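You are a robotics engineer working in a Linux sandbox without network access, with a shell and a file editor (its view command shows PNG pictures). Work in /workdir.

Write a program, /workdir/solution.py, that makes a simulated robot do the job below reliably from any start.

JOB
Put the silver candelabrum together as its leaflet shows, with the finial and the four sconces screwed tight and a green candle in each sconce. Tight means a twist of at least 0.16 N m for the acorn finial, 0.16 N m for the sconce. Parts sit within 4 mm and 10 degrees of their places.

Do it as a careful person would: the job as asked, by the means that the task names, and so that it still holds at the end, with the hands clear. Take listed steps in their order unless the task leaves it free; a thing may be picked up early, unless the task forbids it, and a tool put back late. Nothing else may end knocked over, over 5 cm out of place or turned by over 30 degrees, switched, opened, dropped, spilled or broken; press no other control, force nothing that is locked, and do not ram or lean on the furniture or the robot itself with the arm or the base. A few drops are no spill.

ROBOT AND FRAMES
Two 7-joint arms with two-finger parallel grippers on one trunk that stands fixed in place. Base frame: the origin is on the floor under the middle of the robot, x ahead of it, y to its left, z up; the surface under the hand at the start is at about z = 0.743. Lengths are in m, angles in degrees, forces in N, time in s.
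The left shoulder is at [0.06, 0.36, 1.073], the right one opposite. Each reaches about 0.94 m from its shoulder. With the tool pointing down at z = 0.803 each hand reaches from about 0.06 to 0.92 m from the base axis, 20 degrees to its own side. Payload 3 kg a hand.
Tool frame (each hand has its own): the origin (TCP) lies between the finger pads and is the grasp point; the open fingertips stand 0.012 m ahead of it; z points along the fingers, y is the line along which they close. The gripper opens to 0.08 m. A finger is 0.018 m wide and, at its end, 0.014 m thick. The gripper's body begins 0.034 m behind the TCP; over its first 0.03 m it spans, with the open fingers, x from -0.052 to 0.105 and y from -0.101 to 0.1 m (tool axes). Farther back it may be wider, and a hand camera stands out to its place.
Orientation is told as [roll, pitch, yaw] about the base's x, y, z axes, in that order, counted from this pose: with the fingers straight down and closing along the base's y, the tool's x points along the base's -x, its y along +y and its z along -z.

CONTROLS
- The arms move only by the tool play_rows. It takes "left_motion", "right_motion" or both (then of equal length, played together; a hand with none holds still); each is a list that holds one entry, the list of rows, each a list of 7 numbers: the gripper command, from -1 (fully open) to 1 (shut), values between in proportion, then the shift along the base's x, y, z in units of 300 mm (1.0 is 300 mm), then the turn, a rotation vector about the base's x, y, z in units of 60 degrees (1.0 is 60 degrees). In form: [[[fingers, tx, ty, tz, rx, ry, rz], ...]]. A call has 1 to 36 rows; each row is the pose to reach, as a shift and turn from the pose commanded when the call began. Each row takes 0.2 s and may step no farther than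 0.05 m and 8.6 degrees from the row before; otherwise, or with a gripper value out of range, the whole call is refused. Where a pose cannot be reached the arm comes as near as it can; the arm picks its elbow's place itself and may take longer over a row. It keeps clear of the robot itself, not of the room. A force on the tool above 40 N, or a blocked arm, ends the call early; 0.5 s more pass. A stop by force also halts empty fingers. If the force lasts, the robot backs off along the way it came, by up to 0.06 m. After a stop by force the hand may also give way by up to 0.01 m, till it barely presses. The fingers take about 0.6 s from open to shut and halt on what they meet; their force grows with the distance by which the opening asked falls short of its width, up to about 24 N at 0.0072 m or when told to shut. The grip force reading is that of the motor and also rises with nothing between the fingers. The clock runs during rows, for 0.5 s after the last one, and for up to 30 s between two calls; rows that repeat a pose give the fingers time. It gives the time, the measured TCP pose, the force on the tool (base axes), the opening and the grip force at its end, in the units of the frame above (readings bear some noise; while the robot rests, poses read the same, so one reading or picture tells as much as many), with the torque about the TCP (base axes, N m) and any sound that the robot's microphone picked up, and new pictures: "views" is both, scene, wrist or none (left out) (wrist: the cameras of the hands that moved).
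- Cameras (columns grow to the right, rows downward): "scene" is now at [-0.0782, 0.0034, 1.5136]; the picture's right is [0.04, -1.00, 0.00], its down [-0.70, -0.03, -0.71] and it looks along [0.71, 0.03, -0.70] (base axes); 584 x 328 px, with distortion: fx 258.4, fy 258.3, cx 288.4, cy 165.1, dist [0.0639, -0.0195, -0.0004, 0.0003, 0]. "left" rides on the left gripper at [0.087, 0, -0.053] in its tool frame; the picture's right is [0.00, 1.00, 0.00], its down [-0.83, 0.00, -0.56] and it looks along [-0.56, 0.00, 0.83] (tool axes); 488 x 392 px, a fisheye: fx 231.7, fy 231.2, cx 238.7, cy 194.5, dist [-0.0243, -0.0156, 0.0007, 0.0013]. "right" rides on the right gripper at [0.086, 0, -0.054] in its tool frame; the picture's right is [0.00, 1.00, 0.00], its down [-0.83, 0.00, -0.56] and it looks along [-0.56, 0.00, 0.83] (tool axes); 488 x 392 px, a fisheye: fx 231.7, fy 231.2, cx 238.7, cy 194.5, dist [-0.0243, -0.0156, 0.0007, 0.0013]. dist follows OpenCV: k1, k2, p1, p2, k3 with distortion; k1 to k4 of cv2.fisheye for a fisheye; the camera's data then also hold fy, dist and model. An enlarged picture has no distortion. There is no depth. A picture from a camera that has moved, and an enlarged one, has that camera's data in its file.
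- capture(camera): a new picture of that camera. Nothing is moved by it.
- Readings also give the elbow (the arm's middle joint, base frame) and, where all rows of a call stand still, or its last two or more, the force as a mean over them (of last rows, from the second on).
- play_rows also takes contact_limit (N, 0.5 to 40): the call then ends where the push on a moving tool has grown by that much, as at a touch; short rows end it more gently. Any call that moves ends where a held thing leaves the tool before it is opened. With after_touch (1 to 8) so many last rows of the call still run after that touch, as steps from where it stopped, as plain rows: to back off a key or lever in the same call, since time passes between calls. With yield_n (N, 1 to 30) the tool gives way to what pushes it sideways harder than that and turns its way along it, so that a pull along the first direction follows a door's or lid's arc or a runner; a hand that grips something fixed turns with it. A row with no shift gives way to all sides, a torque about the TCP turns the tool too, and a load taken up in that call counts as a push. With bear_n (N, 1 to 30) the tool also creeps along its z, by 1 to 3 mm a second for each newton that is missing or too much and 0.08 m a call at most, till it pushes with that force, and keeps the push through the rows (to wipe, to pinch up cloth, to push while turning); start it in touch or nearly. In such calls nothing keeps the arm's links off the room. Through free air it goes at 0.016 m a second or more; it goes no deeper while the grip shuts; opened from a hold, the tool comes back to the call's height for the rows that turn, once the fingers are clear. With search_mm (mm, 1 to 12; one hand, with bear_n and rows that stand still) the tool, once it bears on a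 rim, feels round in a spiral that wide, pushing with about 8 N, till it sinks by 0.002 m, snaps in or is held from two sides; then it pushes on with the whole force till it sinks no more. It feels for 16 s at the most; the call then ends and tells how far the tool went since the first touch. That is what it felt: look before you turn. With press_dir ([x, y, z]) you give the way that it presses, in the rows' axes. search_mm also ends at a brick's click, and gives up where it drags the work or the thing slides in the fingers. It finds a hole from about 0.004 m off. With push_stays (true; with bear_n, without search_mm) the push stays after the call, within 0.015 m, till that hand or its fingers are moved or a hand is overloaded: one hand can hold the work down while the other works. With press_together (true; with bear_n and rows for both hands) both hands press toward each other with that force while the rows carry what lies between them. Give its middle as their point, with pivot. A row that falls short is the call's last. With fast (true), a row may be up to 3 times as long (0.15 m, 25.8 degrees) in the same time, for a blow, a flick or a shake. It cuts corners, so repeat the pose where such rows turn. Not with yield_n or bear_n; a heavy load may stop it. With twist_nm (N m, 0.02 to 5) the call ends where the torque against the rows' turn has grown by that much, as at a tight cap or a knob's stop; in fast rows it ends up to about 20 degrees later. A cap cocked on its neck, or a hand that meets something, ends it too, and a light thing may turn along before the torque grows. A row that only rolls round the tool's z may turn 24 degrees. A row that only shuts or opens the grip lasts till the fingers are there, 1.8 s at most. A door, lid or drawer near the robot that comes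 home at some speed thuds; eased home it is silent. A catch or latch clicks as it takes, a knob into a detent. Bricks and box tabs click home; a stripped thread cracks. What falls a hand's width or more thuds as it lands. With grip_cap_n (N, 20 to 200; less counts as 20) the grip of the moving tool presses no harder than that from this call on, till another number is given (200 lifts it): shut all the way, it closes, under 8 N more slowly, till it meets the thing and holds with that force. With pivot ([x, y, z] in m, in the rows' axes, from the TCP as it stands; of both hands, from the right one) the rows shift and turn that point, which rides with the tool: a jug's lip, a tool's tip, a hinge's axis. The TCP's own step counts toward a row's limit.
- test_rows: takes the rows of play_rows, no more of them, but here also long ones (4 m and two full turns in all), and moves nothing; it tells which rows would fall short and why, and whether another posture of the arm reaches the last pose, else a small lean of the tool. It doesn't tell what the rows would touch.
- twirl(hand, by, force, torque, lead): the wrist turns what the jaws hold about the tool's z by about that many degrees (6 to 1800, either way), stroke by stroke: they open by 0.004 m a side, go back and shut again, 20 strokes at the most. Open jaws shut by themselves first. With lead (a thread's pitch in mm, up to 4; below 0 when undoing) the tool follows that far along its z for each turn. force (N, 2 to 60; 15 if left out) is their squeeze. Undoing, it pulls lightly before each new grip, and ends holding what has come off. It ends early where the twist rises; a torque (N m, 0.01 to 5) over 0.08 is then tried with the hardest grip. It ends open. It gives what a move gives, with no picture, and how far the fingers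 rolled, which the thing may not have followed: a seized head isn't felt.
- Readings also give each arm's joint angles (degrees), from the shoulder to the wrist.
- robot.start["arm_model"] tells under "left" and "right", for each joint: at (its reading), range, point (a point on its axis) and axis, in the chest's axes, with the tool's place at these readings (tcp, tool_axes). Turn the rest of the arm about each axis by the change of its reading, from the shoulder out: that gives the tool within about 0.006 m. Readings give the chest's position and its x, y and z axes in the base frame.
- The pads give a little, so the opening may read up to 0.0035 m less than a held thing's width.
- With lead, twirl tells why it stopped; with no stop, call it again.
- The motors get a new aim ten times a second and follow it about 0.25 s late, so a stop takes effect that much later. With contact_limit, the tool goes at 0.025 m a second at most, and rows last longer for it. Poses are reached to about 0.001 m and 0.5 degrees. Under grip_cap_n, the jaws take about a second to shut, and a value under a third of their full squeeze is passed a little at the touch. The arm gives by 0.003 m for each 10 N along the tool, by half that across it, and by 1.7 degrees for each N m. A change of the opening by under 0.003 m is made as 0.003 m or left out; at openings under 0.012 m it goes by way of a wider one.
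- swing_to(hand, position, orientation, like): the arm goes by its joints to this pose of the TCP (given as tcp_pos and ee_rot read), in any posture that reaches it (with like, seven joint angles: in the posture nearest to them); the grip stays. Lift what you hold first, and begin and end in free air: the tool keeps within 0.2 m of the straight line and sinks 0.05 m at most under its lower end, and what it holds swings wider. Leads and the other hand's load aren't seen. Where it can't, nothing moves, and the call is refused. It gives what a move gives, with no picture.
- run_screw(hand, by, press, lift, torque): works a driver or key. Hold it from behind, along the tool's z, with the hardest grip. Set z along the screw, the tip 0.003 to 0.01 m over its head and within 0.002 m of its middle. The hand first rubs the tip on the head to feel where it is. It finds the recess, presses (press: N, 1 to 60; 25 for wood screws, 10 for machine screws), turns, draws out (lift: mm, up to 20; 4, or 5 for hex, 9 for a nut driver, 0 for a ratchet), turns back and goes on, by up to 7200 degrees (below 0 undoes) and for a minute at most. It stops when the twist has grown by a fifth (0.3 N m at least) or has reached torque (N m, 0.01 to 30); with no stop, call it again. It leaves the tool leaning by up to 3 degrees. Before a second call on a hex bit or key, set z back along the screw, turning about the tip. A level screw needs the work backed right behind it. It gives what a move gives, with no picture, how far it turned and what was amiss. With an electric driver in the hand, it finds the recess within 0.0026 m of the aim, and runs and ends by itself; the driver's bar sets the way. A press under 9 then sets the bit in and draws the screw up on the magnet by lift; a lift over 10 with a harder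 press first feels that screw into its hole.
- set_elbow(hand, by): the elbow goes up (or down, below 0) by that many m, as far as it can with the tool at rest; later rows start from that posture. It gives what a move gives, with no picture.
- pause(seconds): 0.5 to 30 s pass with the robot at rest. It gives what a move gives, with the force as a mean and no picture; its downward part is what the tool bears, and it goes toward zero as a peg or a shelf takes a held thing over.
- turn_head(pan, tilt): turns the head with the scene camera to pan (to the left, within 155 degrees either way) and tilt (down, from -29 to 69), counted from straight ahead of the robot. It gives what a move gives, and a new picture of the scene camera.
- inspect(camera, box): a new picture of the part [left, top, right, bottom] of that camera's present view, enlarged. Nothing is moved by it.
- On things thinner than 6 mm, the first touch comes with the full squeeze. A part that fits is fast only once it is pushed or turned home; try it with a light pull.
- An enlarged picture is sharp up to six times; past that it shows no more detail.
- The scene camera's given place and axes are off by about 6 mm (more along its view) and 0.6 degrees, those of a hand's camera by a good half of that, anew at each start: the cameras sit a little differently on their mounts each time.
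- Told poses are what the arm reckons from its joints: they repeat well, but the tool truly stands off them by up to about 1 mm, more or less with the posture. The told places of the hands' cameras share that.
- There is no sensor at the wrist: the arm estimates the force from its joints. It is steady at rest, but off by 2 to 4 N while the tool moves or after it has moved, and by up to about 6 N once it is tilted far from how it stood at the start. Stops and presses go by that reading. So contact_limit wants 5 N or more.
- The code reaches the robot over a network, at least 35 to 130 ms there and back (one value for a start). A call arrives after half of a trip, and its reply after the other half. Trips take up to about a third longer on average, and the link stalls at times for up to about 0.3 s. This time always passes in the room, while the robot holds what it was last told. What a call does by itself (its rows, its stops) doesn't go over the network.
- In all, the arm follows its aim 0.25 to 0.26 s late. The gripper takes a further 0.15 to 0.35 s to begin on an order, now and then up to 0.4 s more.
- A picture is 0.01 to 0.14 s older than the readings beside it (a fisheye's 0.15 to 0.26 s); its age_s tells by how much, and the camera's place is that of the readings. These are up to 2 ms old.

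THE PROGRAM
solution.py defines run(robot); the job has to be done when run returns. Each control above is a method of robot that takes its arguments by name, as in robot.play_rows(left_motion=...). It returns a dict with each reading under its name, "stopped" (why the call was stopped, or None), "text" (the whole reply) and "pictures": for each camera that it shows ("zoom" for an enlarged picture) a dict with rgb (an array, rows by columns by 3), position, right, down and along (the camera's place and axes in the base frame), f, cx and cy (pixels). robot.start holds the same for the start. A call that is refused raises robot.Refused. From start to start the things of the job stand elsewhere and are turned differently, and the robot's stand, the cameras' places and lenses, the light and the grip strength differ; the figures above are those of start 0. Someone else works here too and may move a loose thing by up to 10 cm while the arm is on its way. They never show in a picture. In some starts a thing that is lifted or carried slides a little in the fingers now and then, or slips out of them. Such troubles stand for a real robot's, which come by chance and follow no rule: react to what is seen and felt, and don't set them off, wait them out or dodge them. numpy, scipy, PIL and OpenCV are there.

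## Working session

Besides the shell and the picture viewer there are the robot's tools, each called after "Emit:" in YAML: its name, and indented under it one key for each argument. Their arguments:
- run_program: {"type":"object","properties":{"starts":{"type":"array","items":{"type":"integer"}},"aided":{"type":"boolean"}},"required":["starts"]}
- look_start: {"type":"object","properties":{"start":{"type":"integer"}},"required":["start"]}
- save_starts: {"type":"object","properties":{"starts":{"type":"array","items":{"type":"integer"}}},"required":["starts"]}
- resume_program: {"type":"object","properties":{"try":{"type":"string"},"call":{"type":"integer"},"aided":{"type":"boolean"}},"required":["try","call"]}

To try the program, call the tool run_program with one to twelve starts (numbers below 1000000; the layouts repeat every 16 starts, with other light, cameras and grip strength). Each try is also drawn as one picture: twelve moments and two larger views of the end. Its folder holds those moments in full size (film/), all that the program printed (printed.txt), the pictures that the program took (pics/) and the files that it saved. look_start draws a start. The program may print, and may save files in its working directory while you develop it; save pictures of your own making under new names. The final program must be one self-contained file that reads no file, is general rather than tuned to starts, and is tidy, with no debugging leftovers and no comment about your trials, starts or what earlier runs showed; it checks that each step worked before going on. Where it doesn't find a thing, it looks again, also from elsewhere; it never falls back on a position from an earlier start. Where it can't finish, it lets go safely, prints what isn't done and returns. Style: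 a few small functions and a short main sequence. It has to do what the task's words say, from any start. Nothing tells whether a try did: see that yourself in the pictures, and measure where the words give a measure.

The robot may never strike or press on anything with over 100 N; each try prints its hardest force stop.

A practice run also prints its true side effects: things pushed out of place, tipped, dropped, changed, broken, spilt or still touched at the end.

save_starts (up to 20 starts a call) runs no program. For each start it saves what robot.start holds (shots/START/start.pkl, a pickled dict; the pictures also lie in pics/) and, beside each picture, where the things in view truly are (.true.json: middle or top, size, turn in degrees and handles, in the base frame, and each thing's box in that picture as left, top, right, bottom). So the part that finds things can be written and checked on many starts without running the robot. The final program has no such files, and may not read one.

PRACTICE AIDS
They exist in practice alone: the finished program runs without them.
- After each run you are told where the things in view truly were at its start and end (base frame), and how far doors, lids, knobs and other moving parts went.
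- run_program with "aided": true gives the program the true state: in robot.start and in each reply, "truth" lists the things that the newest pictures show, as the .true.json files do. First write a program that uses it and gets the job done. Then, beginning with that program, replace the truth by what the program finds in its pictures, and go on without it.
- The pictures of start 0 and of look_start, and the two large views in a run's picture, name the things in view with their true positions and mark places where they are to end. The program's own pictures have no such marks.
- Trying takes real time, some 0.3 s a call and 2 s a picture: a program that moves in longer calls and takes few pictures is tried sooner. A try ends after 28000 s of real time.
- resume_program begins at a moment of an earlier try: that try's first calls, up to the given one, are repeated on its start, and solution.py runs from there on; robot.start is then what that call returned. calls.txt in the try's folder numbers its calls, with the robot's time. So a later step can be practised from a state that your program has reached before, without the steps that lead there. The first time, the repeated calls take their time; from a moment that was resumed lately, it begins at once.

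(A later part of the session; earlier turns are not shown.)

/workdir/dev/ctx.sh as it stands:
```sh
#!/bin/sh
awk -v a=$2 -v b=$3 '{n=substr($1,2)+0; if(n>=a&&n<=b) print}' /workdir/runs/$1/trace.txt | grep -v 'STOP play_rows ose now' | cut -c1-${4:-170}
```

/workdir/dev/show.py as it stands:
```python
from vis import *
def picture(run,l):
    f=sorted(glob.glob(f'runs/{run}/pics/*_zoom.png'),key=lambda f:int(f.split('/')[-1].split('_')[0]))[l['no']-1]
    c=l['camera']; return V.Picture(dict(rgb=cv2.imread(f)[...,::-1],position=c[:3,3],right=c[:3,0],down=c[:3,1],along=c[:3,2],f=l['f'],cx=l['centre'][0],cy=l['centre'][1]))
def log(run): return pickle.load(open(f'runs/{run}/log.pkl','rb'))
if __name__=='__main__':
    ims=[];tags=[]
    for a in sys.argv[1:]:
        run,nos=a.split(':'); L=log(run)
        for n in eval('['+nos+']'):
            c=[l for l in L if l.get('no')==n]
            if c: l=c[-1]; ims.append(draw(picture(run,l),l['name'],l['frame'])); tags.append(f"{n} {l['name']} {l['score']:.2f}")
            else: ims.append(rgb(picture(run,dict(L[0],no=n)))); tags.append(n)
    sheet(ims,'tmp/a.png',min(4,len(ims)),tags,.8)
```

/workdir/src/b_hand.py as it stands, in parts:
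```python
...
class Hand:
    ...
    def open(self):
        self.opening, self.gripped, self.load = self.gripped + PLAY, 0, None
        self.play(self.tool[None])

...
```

```bash
cd /workdir; grep -n "SHORT" runs/041_start213/trace.txt | head -8 | cut -c1-200; echo; for r in runs/041*; do echo $r $(grep -c SHORT $r/trace.txt) $(grep -c MISHAP $r/trace.txt) $(grep -c SEARCH $r/trace.txt); done; for r in runs/035*; do echo $r $(grep -c SHORT $r/trace.txt) $(grep -c MISHAP $r/trace.txt) $(grep -c SEARCH $r/trace.txt); done
```

```text
1:[4 11s]   SHORT left [0.825 0.074 1.1  ] [-45.9  17.2  -0.9] [-0.1  0.   0. ] [13.9, 57.9, 24.1, 26.2, -20.5, 97.9, 66.0]
15:[86 184s]   SHORT left [0.512 0.677 0.808] [ 0.3 -0.1  3.9] [0.1 0.1 0.1] [-35.9, 42.5, 0.8, 93.5, 0.1, 79.4, 1.2]
52:[287 548s]   SHORT left [0.851 0.066 1.1  ] [-65.7  33.7  -7.8] [0.1 0.1 2.2] [15.3, 56.1, 14.2, 29.3, -11.7, 95.3, 56.9]
61:[314 605s]   SHORT left [0.845 0.068 1.1  ] [-62.6  23.1  -1.5] [0.5 0.1 0.1] [24.3, 56.3, -13.3, 27.9, 11.4, 96.1, 56.1]
82:[393 762s]   SHORT left [0.523 0.761 0.903] [-0.3  0.3  4.9] [-0.3  0.1 -0. ] [2.0, 31.4, -46.1, 112.2, 29.5, 48.6, -22.8]
98:[498 964s]   SHORT left [0.84  0.034 1.1  ] [-69.6  29.1  -0.6] [ 0.3 -0.3 -0.1] [23.8, 57.5, -4.1, 25.0, 3.3, 97.3, 71.4]
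99:[501 966s]   SHORT left [0.643 0.248 1.1  ] [ 119.1 -168.8   -0.1] [-0.1  2.   4.5] [21.9, 67.0, -1.2, 6.7, 1.1, 106.4, 71.6]
100:[503 967s]   SHORT left [0.468 0.412 1.1  ] [ 293.8 -332.7    0.6] [0.  3.  9.5] [21.9, 66.9, -1.2, 6.8, 1.1, 106.5, 71.5]

runs/041_start213 21 4 2
runs/041_start223 7 2 3
runs/041_start324 10 2 4
runs/041_start326 16 14 2
runs/041_start338 6 1 3
runs/041_start341 8 5 0
runs/041_start358 3 0 1
runs/041_start392 4 1 0
runs/035_start208 109 38 1
runs/035_start209 8 24 2
runs/035_start210 20 29 1
runs/035_start211 33 43 1
runs/035_start212 23 16 0
runs/035_start213 116 12 0
runs/035_start214 42 34 0
runs/035_start215 1 12 0
runs/035_start217 1 6 0
runs/035_start223 29 12 0
```

```bash
cd /workdir; cat > dev/shorts.py <<'E'
import sys,re,glob,numpy as np
for f in sorted(glob.glob(f'runs/{sys.argv[1]}/trace.txt')):
    out=[]
    for l in open(f):
        if 'SHORT' in l:
            a=re.findall(r'\[([^\]]*)\]',l)
            d=np.array(a[2].split(),float); r=np.array(a[3].split(),float)
            if np.hypot(d[0],d[1])>float(sys.argv[2]) or np.linalg.norm(r)>4: out.append(re.sub(r' +',' ',l.strip())[:170])
    print(f,len(out))
    for l in out[:int(sys.argv[3])]: print('  ',l)
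E
python3 dev/shorts.py '041*' 8 8
```

```text
runs/041_start213/trace.txt 17
   [4 11s] SHORT left [0.825 0.074 1.1 ] [-45.9 17.2 -0.9] [-0.1 0. 0. ] [13.9, 57.9, 24.1, 26.2, -20.5, 97.9, 66.0]
   [287 548s] SHORT left [0.851 0.066 1.1 ] [-65.7 33.7 -7.8] [0.1 0.1 2.2] [15.3, 56.1, 14.2, 29.3, -11.7, 95.3, 56.9]
   [314 605s] SHORT left [0.845 0.068 1.1 ] [-62.6 23.1 -1.5] [0.5 0.1 0.1] [24.3, 56.3, -13.3, 27.9, 11.4, 96.1, 56.1]
   [498 964s] SHORT left [0.84 0.034 1.1 ] [-69.6 29.1 -0.6] [ 0.3 -0.3 -0.1] [23.8, 57.5, -4.1, 25.0, 3.3, 97.3, 71.4]
   [501 966s] SHORT left [0.643 0.248 1.1 ] [ 119.1 -168.8 -0.1] [-0.1 2. 4.5] [21.9, 67.0, -1.2, 6.7, 1.1, 106.4, 71.6]
   [503 967s] SHORT left [0.468 0.412 1.1 ] [ 293.8 -332.7 0.6] [0. 3. 9.5] [21.9, 66.9, -1.2, 6.8, 1.1, 106.5, 71.5]
   [505 968s] SHORT left [0.295 0.52 1.1 ] [ 465.6 -439.8 1.1] [ 1.1 6.9 20.5] [21.8, 67.4, -1.2, 5.8, 1.1, 107.0, 71.5]
   [507 999s] SHORT left [0.597 0.668 0.985] [ 164. -585.1 115.8] [ -0.7 0. -19.9] [21.7, 66.9, -1.3, 6.7, 0.9, 107.0, 71.3]
runs/041_start223/trace.txt 1
   [18 27s] SHORT right [0.666 0.083 0.91 ] [-67.3 -49.5 -0.5] [ 0.1 -0.4 -0. ] [30.9, 64.6, 13.5, 39.1, -10.5, 111.8, 3.5]
runs/041_start324/trace.txt 3
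   [4 10s] SHORT left [ 0.829 -0.003 1.1 ] [-69.4 41.9 -0.8] [ 0.2 -0.1 0.9] [19.8, 56.5, 16.3, 27.7, -13.6, 96.5, 62.9]
   [154 307s] SHORT left [ 0.862 -0.016 1.1 ] [-95. 63.6 -7.8] [ 0.4 -0.2 -0.1] [16.5, 58.4, 26.4, 26.8, -22.4, 96.7, 58.3]
   [652 1229s] SHORT left [ 0.83 -0.007 1.1 ] [-65.7 50.4 -9.5] [0.2 0. 4.1] [23.9, 57.7, 1.0, 25.8, -0.8, 96.3, 57.4]
runs/041_start326/trace.txt 8
   [43 102s] SHORT right [ 0.035 -0.864 0.991] [101.7 70.1 2.2] [ 0.4 0.4 -15.1] [-163.7, 98.2, 110.7, 137.0, -80.4, 110.5, 50.1]
   [44 102s] SHORT right [ 0.035 -0.864 0.994] [94.6 63.4 0.3] [ 0.4 0.4 -14.1] [-163.7, 99.0, 110.9, 136.0, -81.1, 111.3, 49.9]
   [45 104s] SHORT right [ 0.035 -0.864 0.868] [ 93.2 60.7 123.1] [ 0.8 0.8 -13.2] [-163.6, 98.6, 110.4, 135.5, -81.3, 111.4, 50.4]
   [46 104s] SHORT right [ 0.035 -0.864 0.991] [88.5 56.5 0.5] [ 0.8 0.8 -12.7] [-163.8, 98.5, 110.3, 134.8, -81.5, 111.3, 50.0]
   [52 114s] SHORT right [ 0.035 -0.864 0.844] [ 77.6 37.3 119.4] [ 1.6 1.8 -9.8] [-163.7, 99.0, 106.6, 132.5, -85.1, 110.5, 50.2]
   [1043 2163s] SHORT right [-0.051 -1.188 0.991] [ 5. 41. 0.1] [0.1 0. 0.1] [-91.6, 61.4, -16.8, 35.2, 14.7, 84.5, -24.0]
   [1044 2165s] SHORT right [-0.051 -1.188 0.991] [ 5.8 41.9 0.2] [ 0.1 -0.1 0.1] [-91.3, 60.5, -16.9, 36.9, 14.6, 83.8, -24.2]
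   [1045 2171s] SHORT right [-0.051 -1.188 0.87 ] [ 4.6 31.4 -0.1] [ 0.1 -0.1 0.1] [-91.6, 69.8, -15.8, 37.8, 15.3, 73.6, -24.3]
runs/041_start338/trace.txt 1
   [18 27s] SHORT right [ 0.686 -0.017 0.91 ] [-40.3 -21.7 -0.5] [0.1 0.1 0.2] [24.0, 66.4, 13.2, 35.7, -10.5, 113.8, 3.4]
runs/041_start341/trace.txt 6
   [4 11s] SHORT left [0.825 0.083 1.1 ] [-42.6 14.6 0.1] [0.2 0. 0.2] [14.5, 58.7, 21.4, 23.9, -18.3, 98.5, 65.3]
   [66 137s] SHORT left [0.863 0.072 1.1 ] [-80.1 28.3 -1.3] [-0.4 -0.2 0.1] [17.9, 56.0, 6.6, 27.8, -5.9, 96.5, 56.1]
   [101 213s] SHORT left [0.856 0.073 1.1 ] [-68.5 33.3 -6.9] [ 0. 0. -1.4] [17.6, 56.1, 5.0, 28.5, -4.1, 95.5, 57.8]
   [193 406s] SHORT left [0.825 0.082 1.1 ] [-43.1 15.3 -0.6] [-0.1 -0.2 0. ] [23.0, 54.9, -8.9, 29.9, 7.1, 95.4, 61.0]
   [252 534s] SHORT left [0.829 0.07 1.1 ] [-50. 18.9 -0.1] [ 0.2 -0. -0.3] [21.6, 55.7, -3.4, 28.0, 2.9, 96.2, 65.1]
   [818 1587s] SHORT left [0.838 0.047 1.1 ] [-64.3 25.2 -1. ] [0.4 0. 0.2] [21.5, 58.8, 1.4, 22.6, -1.1, 98.3, 70.9]
runs/041_start358/trace.txt 1
   [4 11s] SHORT left [ 0.829 -0.011 1.1 ] [-68.5 51.3 -5.3] [0. 0. 1.8] [19.5, 56.0, 16.1, 29.3, -13.4, 95.6, 61.4]
runs/041_start392/trace.txt 2
   [16 25s] SHORT right [0.726 0.124 0.91 ] [-15.9 -11.7 -0.1] [-0.1 -0.5 -0.3] [30.4, 65.1, 14.0, 40.2, -13.1, 75.2, 16.8]
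   [18 27s] SHORT right [0.676 0.114 0.91 ] [-87.6 -67.5 0.2] [-0. 0.2 0.1] [32.1, 66.3, 15.0, 36.2, -11.7, 113.8, 3.9]
```

```bash
cd /workdir; awk '$1>=494 && $1<=545' runs/041_start213/joints.txt | cut -c1-150; ls runs/041_start213; sed -n '497,502p' runs/041_start213/calls.txt | cut -c1-400
```

```text
494 play_ l [0.59  0.664 0.985] [  0   0 100] [ -4  18 -28 110  10  54  64] [-0.3, -0.4, 1.0] 0.0456
496 pause r [ 0.39  -0.5    1.103] [0 0 0] [  9 -40 -27 147 -18  71  -6] [0.4, 0.5, -0.8] 0.08
497 pause r [ 0.39  -0.5    1.103] [0 0 0] [  9 -40 -27 147 -18  71  -6] [0.5, 0.6, -0.8] 0.08
498 play_ l [0.77  0.063 1.099] [ 0  0 49] [24 58 -4 25  3 97 71] [0.4, -0.4, 2.0] 0.0456
499 play_ l [0.77  0.063 1.099] [ 0  0 49] [24 58 -4 25  3 97 71] [0.3, -0.5, 2.0] 0.08
501 play_ l [0.762 0.079 1.1  ] [ 0  0 50] [ 22  67  -1   7   1 106  72] [1.3, -1.1, 0.7] 0.08
503 play_ l [0.762 0.08  1.101] [ 0  0 50] [ 22  67  -1   7   1 106  72] [0.8, -1.5, 0.3] 0.08
505 play_ l [0.761 0.08  1.101] [ 0  0 50] [ 22  67  -1   6   1 107  72] [0.4, -1.5, 0.8] 0.08
507 play_ l [0.761 0.083 1.101] [ 1  0 50] [ 22  67  -1   7   1 107  71] [-0.9, -1.1, 0.8] 0.08
508 play_ l [0.761 0.087 1.101] [ 1  0 50] [ 22  67  -1   6   1 108  71] [-0.1, -0.3, 0.7] 0.08
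509 play_ l [0.762 0.091 1.102] [ 1  0 50] [ 21  66  -1   7   1 108  71] [0.4, -1.4, 0.8] 0.08
510 play_ l [0.762 0.095 1.101] [ 1  0 49] [ 21  67  -1   6   1 108  70] [0.2, -0.7, 1.1] 0.08
511 play_ l [0.763 0.099 1.1  ] [ 1  0 49] [ 20  67  -1   6   1 108  70] [0.3, -0.7, 0.1] 0.08
512 play_ l [0.763 0.102 1.1  ] [ 2  0 49] [ 20  67  -1   6   1 109  69] [-0.2, -1.1, 0.6] 0.08
513 play_ l [0.763 0.107 1.1  ] [ 2  1 49] [ 20  67  -1   6   1 109  68] [-0.6, -0.3, 1.0] 0.08
514 play_ l [0.764 0.111 1.1  ] [ 2  1 49] [ 20  67  -5   6   4 109  68] [-0.9, -1.5, 1.8] 0.08
516 play_ l [0.764 0.114 1.099] [ 2  1 49] [ 20  68  -5   5   4 110  68] [-0.6, -2.8, 1.5] 0.08
517 play_ l [0.764 0.117 1.1  ] [ 3  1 49] [ 20  67  -5   7   4 109  68] [-0.2, -1.2, 0.7] 0.08
518 play_ l [0.764 0.122 1.099] [ 3  1 50] [ 19  67  -9   6   9 110  68] [-0.4, -1.7, 0.8] 0.08
519 play_ l [0.765 0.125 1.1  ] [ 3  1 50] [ 19  67  -9   6   9 110  68] [-0.8, -1.4, 1.8] 0.08
520 play_ l [0.766 0.13  1.099] [ 3  1 51] [ 19  67 -16   6  15 110  68] [-0.4, -1.1, 1.1] 0.08
521 play_ l [0.766 0.134 1.098] [ 4  1 51] [ 19  67 -21   6  20 111  68] [-0.3, -0.5, -0.1] 0.08
522 play_ l [0.766 0.137 1.098] [ 4  1 52] [ 20  67 -27   6  25 111  68] [-1.3, -0.4, 0.5] 0.08
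523 play_ l [0.766 0.142 1.098] [ 4  1 52] [ 19  68 -33   6  32 112  68] [-0.5, -0.9, 0.9] 0.08
525 set_e l [0.766 0.142 1.098] [ 4  1 52] [ 21  69 -60   6  58 112  67] [-1.4, -0.1, 0.2] 0.08
526 play_ l [0.767 0.144 1.097] [ 4  2 51] [ 20  69 -66   6  63 113  65] [-0.1, 0.0, 0.8] 0.0355
527 set_e l [0.767 0.144 1.096] [ 4  2 51] [  19   73 -147    6  146  116   66] [-0.5, -0.3, 0.9] 0.0355
529 play_ l [0.767 0.148 1.098] [ 4  2 49] [  19   73 -145    6  143  116   64] [-0.3, -1.2, 1.6] 0.0355
530 play_ l [0.767 0.153 1.096] [ 4  2 47] [  19   73 -136    6  134  116   61] [-0.5, -0.8, 1.5] 0.0355
531 play_ l [0.768 0.156 1.094] [ 5  2 45] [  19   73 -128    6  126  116   59] [0.0, -0.8, 0.9] 0.0355
532 play_ l [0.769 0.16  1.092] [ 5  2 43] [  19   73 -122    6  119  116   56] [0.6, -1.2, 0.3] 0.0355
533 play_ l [0.77  0.163 1.09 ] [ 5  2 42] [  19   72 -116    6  113  116   55] [-0.1, -0.7, 1.1] 0.0355
534 play_ l [0.77  0.167 1.088] [ 5  3 40] [  19   72 -111    6  109  116   53] [0.4, 0.2, 0.6] 0.0355
535 play_ l [0.771 0.172 1.086] [ 5  3 38] [  18   72 -107    6  104  115   50] [-0.3, -1.1, 0.0] 0.0355
537 set_e l [0.772 0.172 1.086] [ 5  3 38] [  19   72 -112    6  110  116   50] [-0.9, -1.1, -0.3] 0.0355
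538 swing l [0.772 0.172 1.086] [ 5  3 38] [-137  -70   90   44   73  110   34] [-0.4, 0.1, 0.8] 0.0355
539 play_ l [0.693 0.47  0.904] [ 0  0 75] [-129  -83   90  100   83   89   26] [-0.3, 0.3, 1.5] 0.0355
540 set_e l [0.693 0.47  0.905] [ 0  0 75] [-161  -32  148  105   22   50   52] [0.4, -0.2, -0.3] 0.0355
541 play_ l [0.693 0.47  0.904] [ 0  0 75] [-159  -32  146  105   23   50   51] [-0.5, -0.2, 0.6] 0.0355
542 play_ l [0.693 0.47  0.9  ] [ 0  0 75] [-158  -33  145  105   25   49   50] [0.2, -0.3, 1.0] 0.0355
544 play_ l [0.694 0.468 0.9  ] [ 0  0 75] [-156  -34  143  105   26   50   49] [0.5, -0.2, 0.4] 0.0355
545 play_ l [0.693 0.467 0.822] [ 0  0 75] [-146  -51  130  102   51   51   36] [-0.4, 0.2, 0.4] 0.0355
calls.txt
film
film.png
joints.txt
log.pkl
pics
printed.txt
solution.py
trace.txt
497 959.0 s pause
498 963.9 s play_rows
499 965.4 s play_rows
500 965.5 s inspect
501 966.5 s play_rows
502 966.5 s inspect
```

```bash
cd /workdir; awk '$1>=1 && $1<=56' runs/041_start326/joints.txt | cut -c1-130
```

```text
1 pause r [ 0.476 -0.495  1.07 ] [0 0 0] [-18 -19   0 139   0  60 -18] [-0.1, 0.0, 0.0] 0.08
2 pause r [ 0.476 -0.495  1.07 ] [0 0 0] [-18 -19   0 139   0  60 -18] [-0.1, 0.0, 0.0] 0.08
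3 play_ l [0.39  0.5   1.103] [0 0 0] [ 10 -41 -29 147 -19  71  -6] [1.8, 2.1, -1.8] 0.08
4 play_ r [-0.014 -0.829  1.1  ] [  0   0 -54] [-51 -20 -44 129 -15  66 -33] [-0.3, -1.3, 0.5] 0.08
5 set_e r [-0.014 -0.829  1.1  ] [  0   0 -54] [-66 -16 -30 130  -9  65 -37] [0.8, -0.7, -0.2] 0.08
7 set_e r [-0.014 -0.829  1.1  ] [  0   0 -54] [-66 -16 -30 130  -9  65 -37] [0.8, -0.7, -0.3] 0.08
8 play_ r [ 0.219 -0.654  1.1  ] [  0  -2 -49] [-56 -42  -5 152  -3  67  -9] [0.3, -1.4, 1.1] 0.08
10 play_ r [ 0.402 -0.499  1.1  ] [  0  -3 -44] [-42 -37  18 148  11  65  13] [0.9, -0.2, 0.9] 0.08
12 play_ r [ 0.527 -0.338  1.1  ] [  0  -7 -34] [-36 -23  37 135  12  58  27] [0.6, -0.4, -0.3] 0.08
13 set_e r [ 0.527 -0.339  1.099] [  0  -7 -34] [-24 -20  26 135   5  57  32] [0.3, -0.7, 0.1] 0.08
15 play_ r [ 0.444 -0.704  1.01 ] [   0    0 -112] [-49  -1   7 130   0  51  70] [0.0, -0.6, 0.6] 0.08
17 play_ r [ 0.488 -0.53   0.91 ] [  0   0 -97] [-37   1  16 145  -1  35  76] [-0.1, -0.4, 0.6] 0.08
19 play_ r [ 0.539 -0.687  0.91 ] [  0   0 -47] [-50  18  15 120  -7  42  17] [0.4, -0.8, 1.3] 0.08
21 play_ r [ 0.513 -0.643  0.91 ] [  0  35 -32] [-46  31  17  99  -7  86   6] [0.5, -1.6, 1.1] 0.08
23 play_ r [ 0.531 -0.549  1.01 ] [ 0  0 53] [-47  -3  25 131   2  51 -76] [-0.1, -1.5, 0.5] 0.08
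25 play_ r [ 0.45  -0.708  0.91 ] [ 0  0 73] [ -61   10   20  132   -6   38 -110] [1.1, -1.3, 0.5] 0.08
27 play_ r [ 0.42 -0.55  0.91] [  0   0 128] [ -53   -8   26  154    6   33 -160] [1.9, -1.4, -0.2] 0.08
29 play_ r [ 0.431 -0.586  0.91 ] [  0  25 143] [ -70   -5   36  164  -14   -5 -162] [1.0, -0.2, 0.6] 0.08
31 play_ r [ 0.536 -0.501  0.929] [ 0  1 -8] [-116  -28   99  134   38   49  -35] [-0.4, -1.1, 0.7] 0.025
32 play_ r [ 0.541 -0.497  0.93 ] [  0   0 -15] [-114  -30   98  134   41   49  -30] [0.3, -2.4, 1.5] 0.025
33 set_e r [ 0.541 -0.497  0.929] [  0   0 -15] [-127  -12  112  136   17   40  -13] [0.8, -1.1, 0.4] 0.025
35 play_ r [ 0.541 -0.497  0.929] [  0   0 -15] [-127  -12  112  136   17   40  -13] [0.4, -1.0, 0.5] 0.025
36 play_ r [ 0.541 -0.497  0.851] [  0   0 -15] [-142  -24  129  135   35   34  -26] [0.4, -0.5, 0.7] 0.025
37 play_ r [ 0.541 -0.497  0.851] [  0   0 -15] [-141  -24  128  136   35   34  -25] [0.4, -1.6, 0.8] 0.025
38 play_ r [ 0.54  -0.497  0.844] [  0   0 -15] [-143  -25  130  136   37   33  -27] [0.3, -0.1, 2.0] 0.025
39 play_ r [ 0.54  -0.498  0.844] [  0   0 -15] [-142  -25  130  136   37   33  -27] [-1.2, -2.2, 2.1] 0.01
40 play_ r [ 0.54  -0.498  0.869] [  0   0 -15] [-138  -22  124  136   32   35  -24] [0.5, -1.8, -10.4] 0.0079
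41 play_ r [ 0.539 -0.498  0.992] [  0   0 -15] [-120   10  105  134  -12   49    8] [0.6, -1.7, -10.7] 0.0079
42 play_ r [ 0.144 -0.787  0.992] [  0   0 -75] [-164   99  111  138  -80  110   50] [0.7, -1.7, -9.2] 0.0079
43 play_ r [ 0.137 -0.794  0.994] [  0   0 -77] [-164   98  111  137  -80  110   50] [-0.9, -1.4, -9.7] 0.0079
44 play_ r [ 0.13  -0.8    0.994] [  0   0 -78] [-164   99  111  136  -81  111   50] [0.5, -0.6, -10.0] 0.0079
45 play_ r [ 0.128 -0.803  0.991] [ -1   1 -78] [-164   99  110  136  -81  111   50] [0.2, -1.8, -10.0] 0.0079
46 play_ r [ 0.123 -0.807  0.991] [ -1   1 -79] [-164   98  110  135  -82  111   50] [0.3, -1.0, -10.1] 0.0079
47 play_ r [ 0.121 -0.811  0.986] [ -1   1 -79] [-164   99  110  135  -82  111   50] [0.6, -0.9, -8.9] 0.0079
48 play_ r [ 0.119 -0.815  0.98 ] [ -1   1 -80] [-164   98  109  134  -83  111   50] [0.5, -1.5, -9.4] 0.0079
49 play_ r [ 0.118 -0.818  0.976] [ -1   1 -80] [-164   98  108  134  -83  110   50] [-0.9, -1.4, -9.1] 0.0079
50 play_ r [ 0.116 -0.821  0.971] [ -1   1 -81] [-164   98  107  133  -84  110   50] [0.7, -0.6, -10.3] 0.0079
51 play_ r [ 0.114 -0.824  0.967] [ -2   2 -81] [-164   99  107  133  -85  111   50] [0.4, -2.0, -10.6] 0.0079
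52 play_ r [ 0.112 -0.826  0.963] [ -2   2 -82] [-164   99  107  132  -85  110   50] [1.0, -1.2, -9.5] 0.0079
53 play_ r [ 0.112 -0.827  0.962] [ -2   2 -82] [-164   99  106  132  -85  110   50] [0.8, -1.9, -9.9] 0.0079
54 play_ r [ 0.113 -0.827  0.961] [ -2   2 -82] [-164   99  106  132  -85  110   50] [0.6, -1.0, 0.4] 0.026
55 play_ r [ 0.112 -0.826  1.046] [ -2   2 -82] [-163   87  114  127  -72  109   49] [0.9, -0.5, 0.3] 0.026
56 play_ r [ 0.112 -0.826  1.046] [ -2   2 -82] [-163   87  114  127  -72  109   49] [1.0, -0.5, 0.2] 0.026
```

```bash
cd /workdir; grep -h SWING runs/0[34]*/trace.txt | cut -c1-170 | tail -12; cat > dev/flips.py <<'E'
import sys,re,glob,numpy as np
for f in sorted(glob.glob(f'runs/{sys.argv[1]}/joints.txt')):
    st={'l':0,'r':0}; out=[]
    for l in open(f):
        a=re.findall(r'\[([^\]]*)\]',l); n,_,h=l.split()[:3]
        j=np.array(a[2].split(),float); p=np.array(a[0].split(),float)
        fl=abs(j[2])>90
        if fl and not st[h]: st[h]=[int(n),p,j,abs(j[0])]
        elif fl: st[h][3]=max(st[h][3],abs(j[0]))
        elif st[h]: out.append(f"{h}{st[h][0]}-{n}({st[h][3]:.0f})"); st[h]=0
    for h in 'lr':
        if st[h]: out.append(f"{h}{st[h][0]}-end({st[h][3]:.0f})")
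    print(f[5:-11],*out)
E
python3 dev/flips.py '0[34]*' | awk 'NF>1' | tail -50
```

```text
[50 108s] SWING right [-163.9, 83.8, 117.3, 113.4, -71.5, 115.8, 13.7] [15.2, -82.1, -63.5, 113.5, -70.4, 114.3, 13.5]
[227 482s] SWING right [-19.3, 80.3, 113.8, 51.8, -98.7, 115.8, 13.9] [-0.7, 40.5, 20.4, 56.6, -14.8, 85.5, -2.0]
[538 1040s] SWING left [18.5, 72.1, -107.3, 5.7, 104.4, 115.4, 50.4] [-137.3, -69.6, 90.1, 43.8, 73.0, 109.8, 34.1]
[578 1100s] SWING left [-147.1, -61.6, 129.7, 25.9, 43.5, 100.0, 51.0] [-147.2, -61.6, 129.9, 25.7, 43.3, 100.1, 51.1]
[582 1113s] SWING left [-147.2, -61.6, 129.9, 25.7, 43.3, 100.1, 51.1] [32.5, 59.5, -43.6, 28.1, 37.0, 98.2, 51.6]
[61 127s] SWING right [-153.2, 77.9, 111.8, 98.7, -74.3, 111.3, 32.4] [-156.7, 18.9, 73.6, 104.1, -20.5, 73.2, 4.6]
033_start118 r32-50(164)
035_start223 r187-192(39) r224-227(44)
041_start213 l527-538(19) l540-582(163)
041_start326 r31-61(164)
041_start341 l28-47(164)
```

```bash
cd /workdir; dev/ctx.sh 041_start326 960 1130 190
```

```text
[961 1991s]   #128 candle 0.70 d [ 0.1 -1.  -2. ] 0.0 err [ 0.1  0.2 -0.7] tilt 0
[961 1991s] SEATED candle True 0.70
[965 1997s]   #129 candle 0.69 d [-0.5 -0.1  0. ] 0.0 err [-0.6  0.8  1.3] tilt 0
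[965 1997s] PICK right candle [ 0.331 -0.664  0.812] y3 t8
[974 2015s]   #130 sconce 0.82 d [-0.9 -0.2  0. ] 0.0 err [-0.3 -0.1  1.3] tilt 0
[978 2028s] INSERT candle [ 0.1  0.8 -0.1] [1.5, -1.3, 1.8] w 19.6
[982 2033s]   #131 candle 0.66 d [ 0.6 -0.5 -2. ] 0.0 err [-0.6 -0.5 -0.7] tilt 0
[982 2033s] SEATED candle True 0.66
[986 2042s]   #132 candle 0.62 d [-0.7  0.1  0. ] 0.0 err [-0.8  1.   1.3] tilt 0
[986 2042s] PICK right candle [ 0.294 -0.617  0.812] y3 t0
[995 2062s]   #133 sconce 0.55 d [-0.3 -0.2  0. ] 0.0 err [ 0.2 -0.1  1.3] tilt 0
[999 2075s] INSERT candle [-0.6  0.2 -0.1] [2.1, -2.0, 1.1] w 19.6
[1003 2079s]   #134 candle 0.68 d [-0.5 -0.5 -2. ] 0.0 err [-0.3  0.4 -0.7] tilt 0
[1003 2079s] SEATED candle True 0.68
[1003 2079s] MISHAP there is no way to grip the candle
[1017 2096s] SURVEY 0.7313 [0.73] 16 Lca[-0.073 -1.052]
[1017 2096s] ODD candle [-0.076, -1.07] z 49 tilt 0 missed #138
[1017 2096s] PHANTOM Lcandle [-0.077 -1.105]
[1020 2116s]   #139 candle 0.14 d [-2.6 -4.  -1.1] 0.0 err [ 19.6 115.3   0.3] tilt 0
[1023 2120s]   #140 candle 0.14 d [-2.3 -3.6 -2. ] 0.0 err [ 19.9 115.7  -0.7] tilt 0
[1023 2120s] SEATED candle False 0.14 0.14
[1023 2120s] MISHAP there is no way to grip the candle
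[1035 2134s] SURVEY 0.7313 [0.73] 16 Lca[-0.077 -1.05 ]
[1035 2134s] ODD candle [-0.076, -1.07] z 49 tilt 0 missed #144
[1035 2134s] PHANTOM Lcandle [-0.072 -1.103]
[1038 2154s]   #145 candle 0.13 d [-3.3 -3.9 -1.4] 0.0 err [ 18.6 115.7  -0.1] tilt 0
[1041 2158s]   #146 candle 0.14 d [-4.  -2.6 -1.7] 0.0 err [ 17.9 116.9  -0.4] tilt 0
[1041 2158s] SEATED candle False 0.13 0.14
[1043 2163s]   SHORT right [-0.051 -1.188  0.991] [ 5.  41.   0.1] [0.1 0.  0.1] [-91.6, 61.4, -16.8, 35.2, 14.7, 84.5, -24.0]
[1044 2165s]   SHORT right [-0.051 -1.188  0.991] [ 5.8 41.9  0.2] [ 0.1 -0.1  0.1] [-91.3, 60.5, -16.9, 36.9, 14.6, 83.8, -24.2]
[1045 2171s]   SHORT right [-0.051 -1.188  0.87 ] [ 4.6 31.4 -0.1] [ 0.1 -0.1  0.1] [-91.6, 69.8, -15.8, 37.8, 15.3, 73.6, -24.3]
[1046 2171s]   #147 lying candle 0.26 d [-9.7 -0.2  0. ] 1.8 err [ -7.1 -30.4 -38.7] tilt 0
[1051 2177s]   #148 lying candle 0.34 d [  31.4 -109.3    0. ] 169.4 err [ 17.1 -41.5 -38.7] tilt 0
[1051 2177s] MISHAP the candle is not seen where it is expected
[1064 2194s] SURVEY 0.7313 [0.73] 16 ca[-0.074 -1.086]
[1067 2218s]   #153 candle 0.14 d [-2.9 -2.7  0.8] 0.0 err [ 19.4 116.4   2.1] tilt 0
[1069 2221s]   #154 candle 0.13 d [-2.7 -3.1 -0.6] 0.0 err [ 19.5 116.    0.7] tilt 0
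[1069 2221s] SEATED candle False 0.14 0.13
[1074 2233s]   #155 candle 0.65 d [-10.    0.5  -3.8] 8.7 err [-2.7 -4.5  3.9] tilt 0
[1079 2239s]   #156 candle 0.69 d [-1.7 11.5 -4.4] 9.5 err [-3.9 -1.1  0.6] tilt 0
[1084 2245s]   #157 candle 0.74 d [-0.3  0.2  0. ] 0.0 err [-4.2 -1.   0.6] tilt 0
[1084 2245s] PICK right candle [-0.077 -1.069  0.806] y-62 t9
[1093 2262s]   #158 sconce 0.80 d [-0.   0.6  0. ] 0.0 err [0.2 0.7 1.3] tilt 0
[1097 2274s]   STOP play_rows stopped in row 15 (right hand): the force on the tool changed by as much as was asked; the commanded pose now lies on the row's line, as far along as the tool g
[1097 2274s]   SHORT right [ 0.028 -0.784  0.962] [ 0.2  0.9 19.9] [0.1 0.  0.2] [-71.7, -5.9, -22.9, 136.7, -0.7, 64.5, 6.7]
[1099 2293s]   SEARCH ['the right tool went since the first touch: [0.0005, -0.0024, -0.0026]']
[1099 2293s] MISHAP the candle does not go on
[1099 2293s] INSERT candle [ 0.7 -2.7 17.2] [0.4, -2.1, 5.8] w 19.5
[1100 2294s] SPOT [-0.178 -0.888  0.731]
[1123 2335s] SURVEY 0.7313 [0.73] 16 ca[-0.17  -0.877]
[1125 2344s]   #163 candle 0.15 d [-2.7 -2.4  2. ] 0.0 err [ 19.6 115.8   3.3] tilt 0
[1128 2348s]   #164 candle 0.12 d [-2.  -3.5 -2. ] 0.0 err [ 20.3 114.7  -0.6] tilt 0
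[1128 2348s] SEATED candle False 0.15 0.12
```

```bash
cd /workdir; dev/ctx.sh 041_start326 880 945 190; grep MISHAP runs/041_start326/trace.txt
```

```text
[887 1833s] TIGHT sconce 12 [-0.2  3.7 -1.4] -0.01/30.0 0.06/29.8 -0.16/29.3 -0.08/30.1 0.03/29.0 0.01/28.8 -0.02/28.8 0.06/28.8 0.03/28.8 0.14/28.8 0.22/28.8 0.48/28.8
[892 1839s]   #117 sconce 0.73 d [ 0.6  2.7 -1.4] 0.0 err [ 0.  -0.2 -0. ] tilt 0
[892 1839s] SEATED sconce True 0.73
[896 1845s]   #118 candle 0.68 d [ 0.2 -1.2  0. ] 0.0 err [-1.   1.   1.3] tilt 0
[896 1845s] PICK right candle [ 0.406 -0.758  0.812] y-4 t8
[905 1862s]   #119 sconce 0.72 d [-0.2 -0.9  0. ] 0.0 err [-0.2  0.1  1.3] tilt 0
[909 1870s]   STOP play_rows stopped in row 13 (right hand): the force on the tool changed by as much as was asked; the commanded pose now lies on the row's line, as far along as the tool go
[909 1870s]   SHORT right [ 0.146 -0.806  0.961] [-0.  -0.9 24.6] [ 0.   0.1 -0. ] [-64.6, -5.3, -14.4, 136.6, -1.7, 56.5, -0.7]
[911 1889s]   SEARCH ['the right tool went since the first touch: [0.0004, -0.0001, -0.0032]']
[911 1889s] MISHAP the candle does not go on
[911 1889s] INSERT candle [ 0.1 -0.8 21.4] [0.9, 0.0, 7.1] w 18.6
[912 1890s] SPOT [-0.077 -1.071  0.731]
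[920 1910s]   STOP play_rows stopped in row 5 (right hand): the force on the tool changed by as much as was asked; the commanded pose now lies on the row's line, as far along as the tool got
[920 1910s]   SHORT right [-0.077 -1.071  0.807] [ 0.2 -1.1 21.9] [-0.1  0.  -0.1] [-86.5, 55.6, -21.4, 70.8, 19.5, 65.1, -10.4]
[934 1929s] SURVEY 0.7313 [0.73] 16 ca[ 0.369 -0.71 ] ca[ 0.295 -0.617] ca[ 0.332 -0.664] Lca[-0.074 -1.051]
[934 1929s] ODD candle [-0.076, -1.07] z 49 tilt 0 missed #123
[934 1929s] PHANTOM Lcandle [-0.077 -1.103]
[937 1951s]   #124 candle 0.18 d [-4.  -3.3  1.9] 0.0 err [-189.4 -144.   152.2] tilt 0
[940 1955s]   #125 candle 0.06 d [4.  4.  0.4] 0.0 err [-181.4 -136.7  150.7] tilt 0
[940 1955s] SEATED candle False 0.18 0.06
[944 1960s]   #126 candle 0.69 d [ 0.1 -1.1  0. ] 0.0 err [-1.3  0.7  1.3] tilt 0
[944 1960s] PICK right candle [ 0.369 -0.711  0.812] y4 t8
[62 127s] MISHAP the foot does not stand where it was put
[103 222s] MISHAP the stem has slipped
[152 330s] MISHAP the stem has slipped
[467 963s] MISHAP the sconce has slipped
[683 1388s] MISHAP the sconce is not seen where it is expected
[703 1436s] MISHAP there is no way to grip the sconce
[719 1478s] MISHAP no sconce is found
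[738 1527s] MISHAP there is no way to grip the sconce
[759 1575s] MISHAP no sconce is found
[911 1889s] MISHAP the candle does not go on
[1003 2079s] MISHAP there is no way to grip the candle
[1023 2120s] MISHAP there is no way to grip the candle
[1051 2177s] MISHAP the candle is not seen where it is expected
[1099 2293s] MISHAP the candle does not go on
```

```bash
cd /workdir; dev/ctx.sh 041_start223 560 830 230 | grep -v "^\[[0-9]* [0-9]*s\]   SHORT"
```

```text
[560 1140s]   #58 pan 0.74 d [9.8 5.7 0. ] 0.0 err [-0.2  0.4  0.6] tilt 0
[564 1149s]   STOP play_rows stopped in row 15 (right hand): the force on the tool changed by as much as was asked; the commanded pose now lies on the row's line, as far along as the tool got [-1.3, 1.4, -0.7] [0.4, 0.7, -1.8]
[566 1155s]   SEARCH ['the right tool went since the first touch: [-0.0009, 0.0, -0.0046]', 'stopped in row 8 (right hand): it sank and bears again, or is held from two sides; the commanded pose is now the measured one']
[566 1155s]   STOP play_rows d from two sides; the commanded pose is now the measured one [-1.3, 1.1, -0.3] [-0.7, -0.5, -1.6]
[566 1155s] INSERT sconce [-1.4 -0.7 -0.1] [-0.7, -0.5, -1.6] w 29.9
[603 1222s] TIGHT sconce 11 [ 0.   0.5 -0.7] -0.11/29.9 -0.06/29.9 -0.02/29.9 -0.10/29.9 -0.02/29.9 0.05/29.9 0.07/29.9 0.10/29.9 0.16/29.9 0.39/29.9 0.47/29.9
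[606 1225s]   #59 sconce 0.73 d [ 0.3  0.7 -0.7] 0.0 err [0.7 0.4 0. ] tilt 0
[606 1225s] SEATED sconce True 0.73
[610 1230s]   #60 candle 0.77 d [ 0.2 -0.7  0. ] 0.0 err [ 0.1 -0.2  0.6] tilt 0
[610 1230s] PICK right candle [ 0.81  -0.129  0.814] y20 t0
[616 1242s] SPOT [0.607 0.09  0.733]
[629 1272s]   #61 sconce 0.56 d [0.6 0.1 0. ] 0.0 err [-0.  -0.5  0.6] tilt 0
[629 1272s] PICK right sconce [ 0.876 -0.078  0.761] y153 t28
[635 1283s] SPOT [ 0.687 -0.006  0.733]
[648 1311s]   #62 sconce 0.64 d [-0.6 -0.4  0. ] 0.0 err [ 0.8 -0.3  0.6] tilt 0
[648 1311s] PICK right sconce [ 0.687 -0.006  0.761] y38 t0
[657 1328s]   #63 pan 0.72 d [15. -4.  0.] 0.0 err [-0.1  0.4  0.6] tilt 0
[661 1337s] INSERT sconce [-0.7  0.3 -0.2] [-0.3, 1.4, -1.2] w 30.1
[698 1404s] TIGHT sconce 11 [ 1.9  0.7 -0.2] 0.09/30.1 -0.26/29.5 0.02/30.1 0.01/29.5 0.03/30.2 0.15/30.2 0.03/30.2 0.16/30.2 0.16/30.2 0.37/30.2 0.48/30.2
[701 1408s]   #64 sconce 0.76 d [ 2.1  0.8 -0.5] 0.0 err [0.1 0.2 0.2] tilt 0
[701 1408s] SEATED sconce True 0.76
[705 1414s]   #65 candle 0.76 d [-0.2  0.   0. ] 0.0 err [-0.6 -0.6  0.6] tilt 0
[705 1414s] PICK right candle [0.606 0.09  0.809] y-2 t0
[717 1437s]   #66 sconce 0.59 d [ 6.1 -8.7  0. ] 0.0 err [0.4 0.3 0.6] tilt 0
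[721 1447s] INSERT candle [-0.2  0.3  0.2] [-0.1, 1.5, 0.0] w 19.3
[725 1452s]   #67 candle 0.73 d [ 0.7  0.2 -2. ] 0.0 err [ 1.1  0.5 -1.4] tilt 0
[725 1452s] SEATED candle True 0.73
[729 1458s]   #68 candle 0.72 d [-0.4 -0.   0. ] 0.0 err [ 0.1 -0.5  0.6] tilt 0
[729 1458s] PICK right candle [ 0.75  -0.135  0.814] y-3 t8
[738 1476s]   #69 sconce 0.78 d [-0.2  2.2  0. ] 0.0 err [-0.2 -0.2  0.6] tilt 0
[742 1490s] INSERT candle [ 0.3 -0.2 -0.1] [0.0, 1.3, 1.6] w 19.4
[746 1494s]   #70 candle 0.74 d [ 1.8 -0.4 -2. ] 0.0 err [ 1.7 -0.6 -1.4] tilt 0
[746 1494s] SEATED candle True 0.74
[750 1500s]   #71 candle 0.72 d [-0.6 -0.1  0. ] 0.0 err [-0.8 -0.3  0.6] tilt 0
[750 1500s] PICK right candle [ 0.69  -0.14   0.814] y3 t8
[759 1516s]   #72 sconce 0.81 d [11.4  7.9  0. ] 0.0 err [ 0.  -0.1  0.6] tilt 0
[763 1529s] INSERT candle [-0.5 -0.5 -0.1] [1.5, 1.9, 1.1] w 19.4
[767 1534s]   #73 candle 0.73 d [ 1.6  0.3 -2. ] 0.0 err [ 1.6  0.2 -1.4] tilt 0
[767 1534s] SEATED candle True 0.73
[771 1541s]   #74 candle 0.69 d [-0.8 -0.   0. ] 0.0 err [-0.6 -0.6  0.6] tilt 0
[771 1541s] PICK right candle [ 0.63  -0.146  0.814] y2 t0
[780 1557s]   #75 sconce 0.08 d [15.  -3.4  0. ] 0.0 err [-2.1 -0.   0.6] tilt 0
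[782 1560s]   #76 sconce 0.12 d [15. -3.  0.] 0.0 err [-2.1  0.3  0.6] tilt 0
[782 1560s] MISHAP the sconce is not seen where it is expected
[783 1561s] SPOT [ 0.715 -0.057  0.733]
[799 1587s] SURVEY 0.7326 [0.732] 16 ca[ 0.713 -0.057]
[799 1587s] ODD candle [0.601, -0.371] z 203 tilt 0 missed #80
[799 1587s] ODD sconce [0.71, -0.321] z 156 tilt 0 missed #80
[799 1587s] PHANTOM sconce [ 0.725 -0.326]
[799 1587s] PHANTOM candle [ 0.613 -0.365]
[801 1596s]   #81 candle 0.11 d [ 3.7  0.5 -2. ] 0.0 err [-46.3 109.5  -1.4] tilt 0
[803 1599s]   #82 candle 0.17 d [-4.  1. -2.] 0.0 err [105.   51.1  -1.4] tilt 0
[803 1599s] SEATED candle False 0.11 0.17
[807 1604s]   #83 candle 0.67 d [-2.7 -0.9  0. ] 0.0 err [-4.2 -2.3  5.6] tilt 0
[807 1604s] PICK right candle [ 0.711 -0.058  0.814] y-2 t0
[816 1620s]   #84 sconce 0.74 d [ 0.2 -0.2  0. ] 0.0 err [ 0.2 -0.2  0.6] tilt 0
[820 1631s]   STOP play_rows stopped in row 12 (right hand): the force on the tool changed by as much as was asked; the commanded pose now lies on the row's line, as far along as the tool got [1.8, 1.2, -0.1] [1.3, 1.0, 2.1]
[822 1640s]   SEARCH ['the right tool went since the first touch: [-0.0029, -0.0005, -0.0218]', 'stopped in row 8 (right hand): it sank and bears again, or is held from two sides; the commanded pose is now the measured one']
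[822 1640s]   STOP play_rows d from two sides; the commanded pose is now the measured one [0.9, 2.5, -0.3] [-0.3, 0.8, 0.5]
[822 1640s] INSERT candle [-4.3 -0.3  4.9] [-0.3, 0.8, 0.5] w 19.6
[827 1645s]   #85 candle 0.71 d [ 4.   0.5 -2. ] 0.0 err [ 1.3  0.1 -1.4] tilt 0
[827 1645s] SEATED candle True 0.71
```

```bash
cd /workdir; dev/ctx.sh 041_start324 380 690 230| grep -v "^\[[0-9]* [0-9]*s\]   SHORT"
```

```text
[434 827s] TIGHT sconce 19 [ 3.   1.3 -0.4] -0.02/30.1 0.02/29.6 0.08/30.1 -0.06/29.4 0.01/30.2 0.02/30.1 0.03/29.3 0.02/29.3 -0.01/29.3 0.00/29.3 -0.08/29.1 0.00/28.8 0.02/28.8 0.00/29.0 0.01/28.8 0.07/28.8 0.16/28.8 0.25/28.8 0.
[437 832s]   #50 sconce 0.62 d [4.  0.  0.3] 0.0 err [-1.5 -0.3  1.3] tilt 0
[437 832s] SEATED sconce True 0.62
[441 839s]   #51 sconce 0.80 d [0.5 0.9 0. ] 0.0 err [-0.4  0.9  0.9] tilt 0
[441 839s] PICK left sconce [0.705 0.423 0.776] y-36 t0
[450 854s]   #52 pan 0.62 d [-7.4 -6.1  0. ] 0.0 err [-0.2  1.   0.9] tilt 0
[454 864s] INSERT sconce [ 0.1 -0.2 -0.1] [-0.1, -1.6, 0.6] w 29.1
[488 927s] TIGHT sconce 10 [ 1.4 -2.6  0.2] 0.07/29.0 -0.09/30.2 -0.02/28.8 0.08/30.2 -0.01/29.0 0.02/29.0 -0.01/29.0 0.08/29.0 0.29/29.0 0.31/29.0
[493 932s]   #53 sconce 0.76 d [ 0.1 -2.8 -0.7] 0.0 err [-0.1  1.2  0.3] tilt 0
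[493 932s] SEATED sconce True 0.76
[497 941s]   #54 sconce 0.60 d [0.9 0.8 0. ] 0.0 err [0.1 1.2 0.9] tilt 0
[497 941s] PICK left sconce [0.6   0.351 0.776] y-82 t0
[506 958s]   #55 pan 0.65 d [-13.3   5.7   0. ] 0.0 err [0.3 0.3 0.9] tilt 0
[510 967s]   STOP play_rows stopped in row 15 (left hand): the force on the tool changed by as much as was asked; the commanded pose now lies on the row's line, as far along as the tool got [0.4, 0.0, -2.0] [-1.3, 0.6, 1.5]
[511 970s] INSERT sconce [-0.6  0.1 -0.3] [-3.8, -2.4, 3.4] w 30.2
[545 1030s] TIGHT sconce 10 [ 0.6 -0.4 -1.2] -0.10/30.2 0.08/28.6 0.03/30.2 0.11/29.0 0.04/30.2 -0.01/30.2 0.08/30.2 0.17/30.2 0.20/30.2 0.41/30.2
[548 1033s]   #56 sconce 0.75 d [-2.  -0.4 -0.8] 0.0 err [0.3 0.9 0.2] tilt 0
[548 1033s] SEATED sconce True 0.75
[552 1040s]   #57 sconce 0.81 d [0.4 0.1 0. ] 0.0 err [-0.   0.5  0.9] tilt 0
[552 1040s] PICK left sconce [0.548 0.292 0.776] y-7 t0
[561 1058s]   #58 pan 0.69 d [ 1.7 12.1  0. ] 0.0 err [-0.1  0.2  0.9] tilt 0
[565 1066s]   STOP play_rows stopped in row 14 (left hand): the force on the tool changed by as much as was asked; the commanded pose now lies on the row's line, as far along as the tool got [-1.4, 0.6, 0.1] [-0.3, 0.3, -1.2]
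[567 1077s]   SEARCH ['the left tool went since the first touch: [-0.0038, 0.005, -0.0046]', 'stopped in row 8 (left hand): it sank and bears again, or is held from two sides; the commanded pose is now the measured one']
[567 1077s]   STOP play_rows d from two sides; the commanded pose is now the measured one [-2.4, -3.6, -0.9] [-0.6, 0.4, -1.2]
[567 1077s] INSERT sconce [-3.8  5.2 -0. ] [-2.4, -3.6, -0.9] w 30.2
[604 1145s] TIGHT sconce 11 [ 0.4  0.7 -0.2] -0.10/30.2 -0.11/29.0 0.05/30.2 0.05/29.0 0.08/30.2 0.02/30.2 0.05/30.2 0.08/30.2 0.29/30.2 0.24/30.2 0.56/30.2
[607 1149s]   #59 sconce 0.77 d [-2.3  1.1 -0.6] 0.0 err [-0.3  0.5  0.4] tilt 0
[607 1149s] SEATED sconce True 0.77
[611 1155s]   #60 candle 0.67 d [-0.6  0.5  0. ] 0.0 err [-1.   1.2  0.9] tilt 0
[611 1155s] PICK left candle [0.74  0.32  0.829] y3 t8
[620 1172s]   #61 sconce 0.74 d [  8.8 -10.6   0. ] 0.0 err [-0.2  1.2  0.9] tilt 0
[624 1182s] INSERT candle [ 0.3 -0.3 -0.2] [-1.3, -1.4, -0.5] w 19.5
[628 1186s]   #62 candle 0.63 d [ 0.3  0.5 -2. ] 0.0 err [ 0.1  0.7 -1.1] tilt 0
[628 1186s] SEATED candle True 0.63
[632 1192s]   #63 candle 0.65 d [-0.3  0.2  0. ] 0.0 err [-0.7  1.2  0.9] tilt 0
[632 1192s] PICK left candle [0.689 0.288 0.829] y7 t8
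[641 1208s]   #64 sconce 0.12 d [-7.   6.6  0. ] 0.0 err [ 7.4 27.8  0.9] tilt 0
[643 1211s]   #65 sconce 0.08 d [-7.   6.1  0. ] 0.0 err [ 7.4 27.3  0.9] tilt 0
[643 1211s] MISHAP the sconce is not seen where it is expected
[644 1212s] SPOT [0.732 0.455 0.748]
[660 1238s] SURVEY 0.7479 [0.747] 16 ca[0.588 0.224] ca[0.639 0.256] ca[0.728 0.451]
[660 1238s] ODD candle [0.537, 0.641] z 203 tilt 0 missed #69
[660 1238s] PHANTOM candle [0.544 0.628]
[662 1245s]   #70 candle 0.13 d [-3.2 -0.  -1.7] 0.0 err [  31.2 -115.8   -0.8] tilt 0
[664 1248s]   #71 candle 0.08 d [ 3.4 -2.2  0.4] 0.0 err [  37.8 -117.9    1.3] tilt 0
[664 1248s] SEATED candle False 0.13 0.08
[668 1254s]   #72 candle 0.66 d [-0.4  2.3  0. ] 0.0 err [-4.  -0.9  5.9] tilt 0
[668 1254s] PICK left candle [0.728 0.453 0.829] y15 t0
[677 1270s]   #73 sconce 0.79 d [-1.   0.6  0. ] 0.0 err [-0.6  0.9  0.9] tilt 0
[681 1280s]   STOP play_rows stopped in row 11 (left hand): the force on the tool changed by as much as was asked; the commanded pose now lies on the row's line, as far along as the tool got [-0.4, -1.0, 0.2] [-0.7, 0.8, -0.5]
[683 1289s]   SEARCH ['the left tool went since the first touch: [-0.0034, 0.0011, -0.0217]', 'stopped in row 8 (left hand): it sank and bears again, or is held from two sides; the commanded pose is now the measured one']
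[683 1289s]   STOP play_rows d from two sides; the commanded pose is now the measured one [0.0, 0.1, 0.1] [-0.6, 0.7, -0.6]
[683 1289s] INSERT candle [-3.7 -1.   5. ] [0.0, 0.1, 0.1] w 19.7
[687 1293s]   #74 candle 0.69 d [ 3.9 -0.8 -2. ] 0.0 err [ 0.4  1.  -1.1] tilt 0
[687 1293s] SEATED candle True 0.69
```

```bash
cd /workdir; cat dev/charts.py; grep -c SURVEY runs/041_start223/trace.txt runs/041_start324/trace.txt; python3 dev/charts.py 041_start223:2 041_start324:2
```

```text
from show import *
ims=[];tags=[]
for a in sys.argv[1:]:
    run,I=a.split(':'); C=[l for l in log(run) if l['name']=='chart']
    for i in eval('['+I+']'):
        c=C[i]; T=V.Table(V.yaw_of(c['axes'])); P=[picture(run,p) for p in c['pics']]
        T.level=c['level']; T.chart(P)
        S=np.array([p.sample(p.logs,T.grid+c['level']*V.UP) for p in P]); d=np.array([np.linalg.norm((T.grid-p.camera[:3,3])[...,:2],axis=-1) for p in P])+9*np.isnan(S[...,0])
        im=np.nan_to_num(np.exp(np.take_along_axis(S,d.argmin(0)[None,...,None],0)[0])-8).astype(np.uint8)
        im[T.bare^V.ndimage.binary_erosion(T.bare)]=(255,0,255); im[(T.heights>22)^V.ndimage.binary_erosion(T.heights>22)]=(0,255,255)
        ims.append(cv2.resize(im[::-1,::-1],None,fx=1.8,fy=1.8)); tags.append(f'{run} {i}')
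sheet(ims,'tmp/a.png',2,tags,1)
runs/041_start223/trace.txt:3
runs/041_start324/trace.txt:3
```

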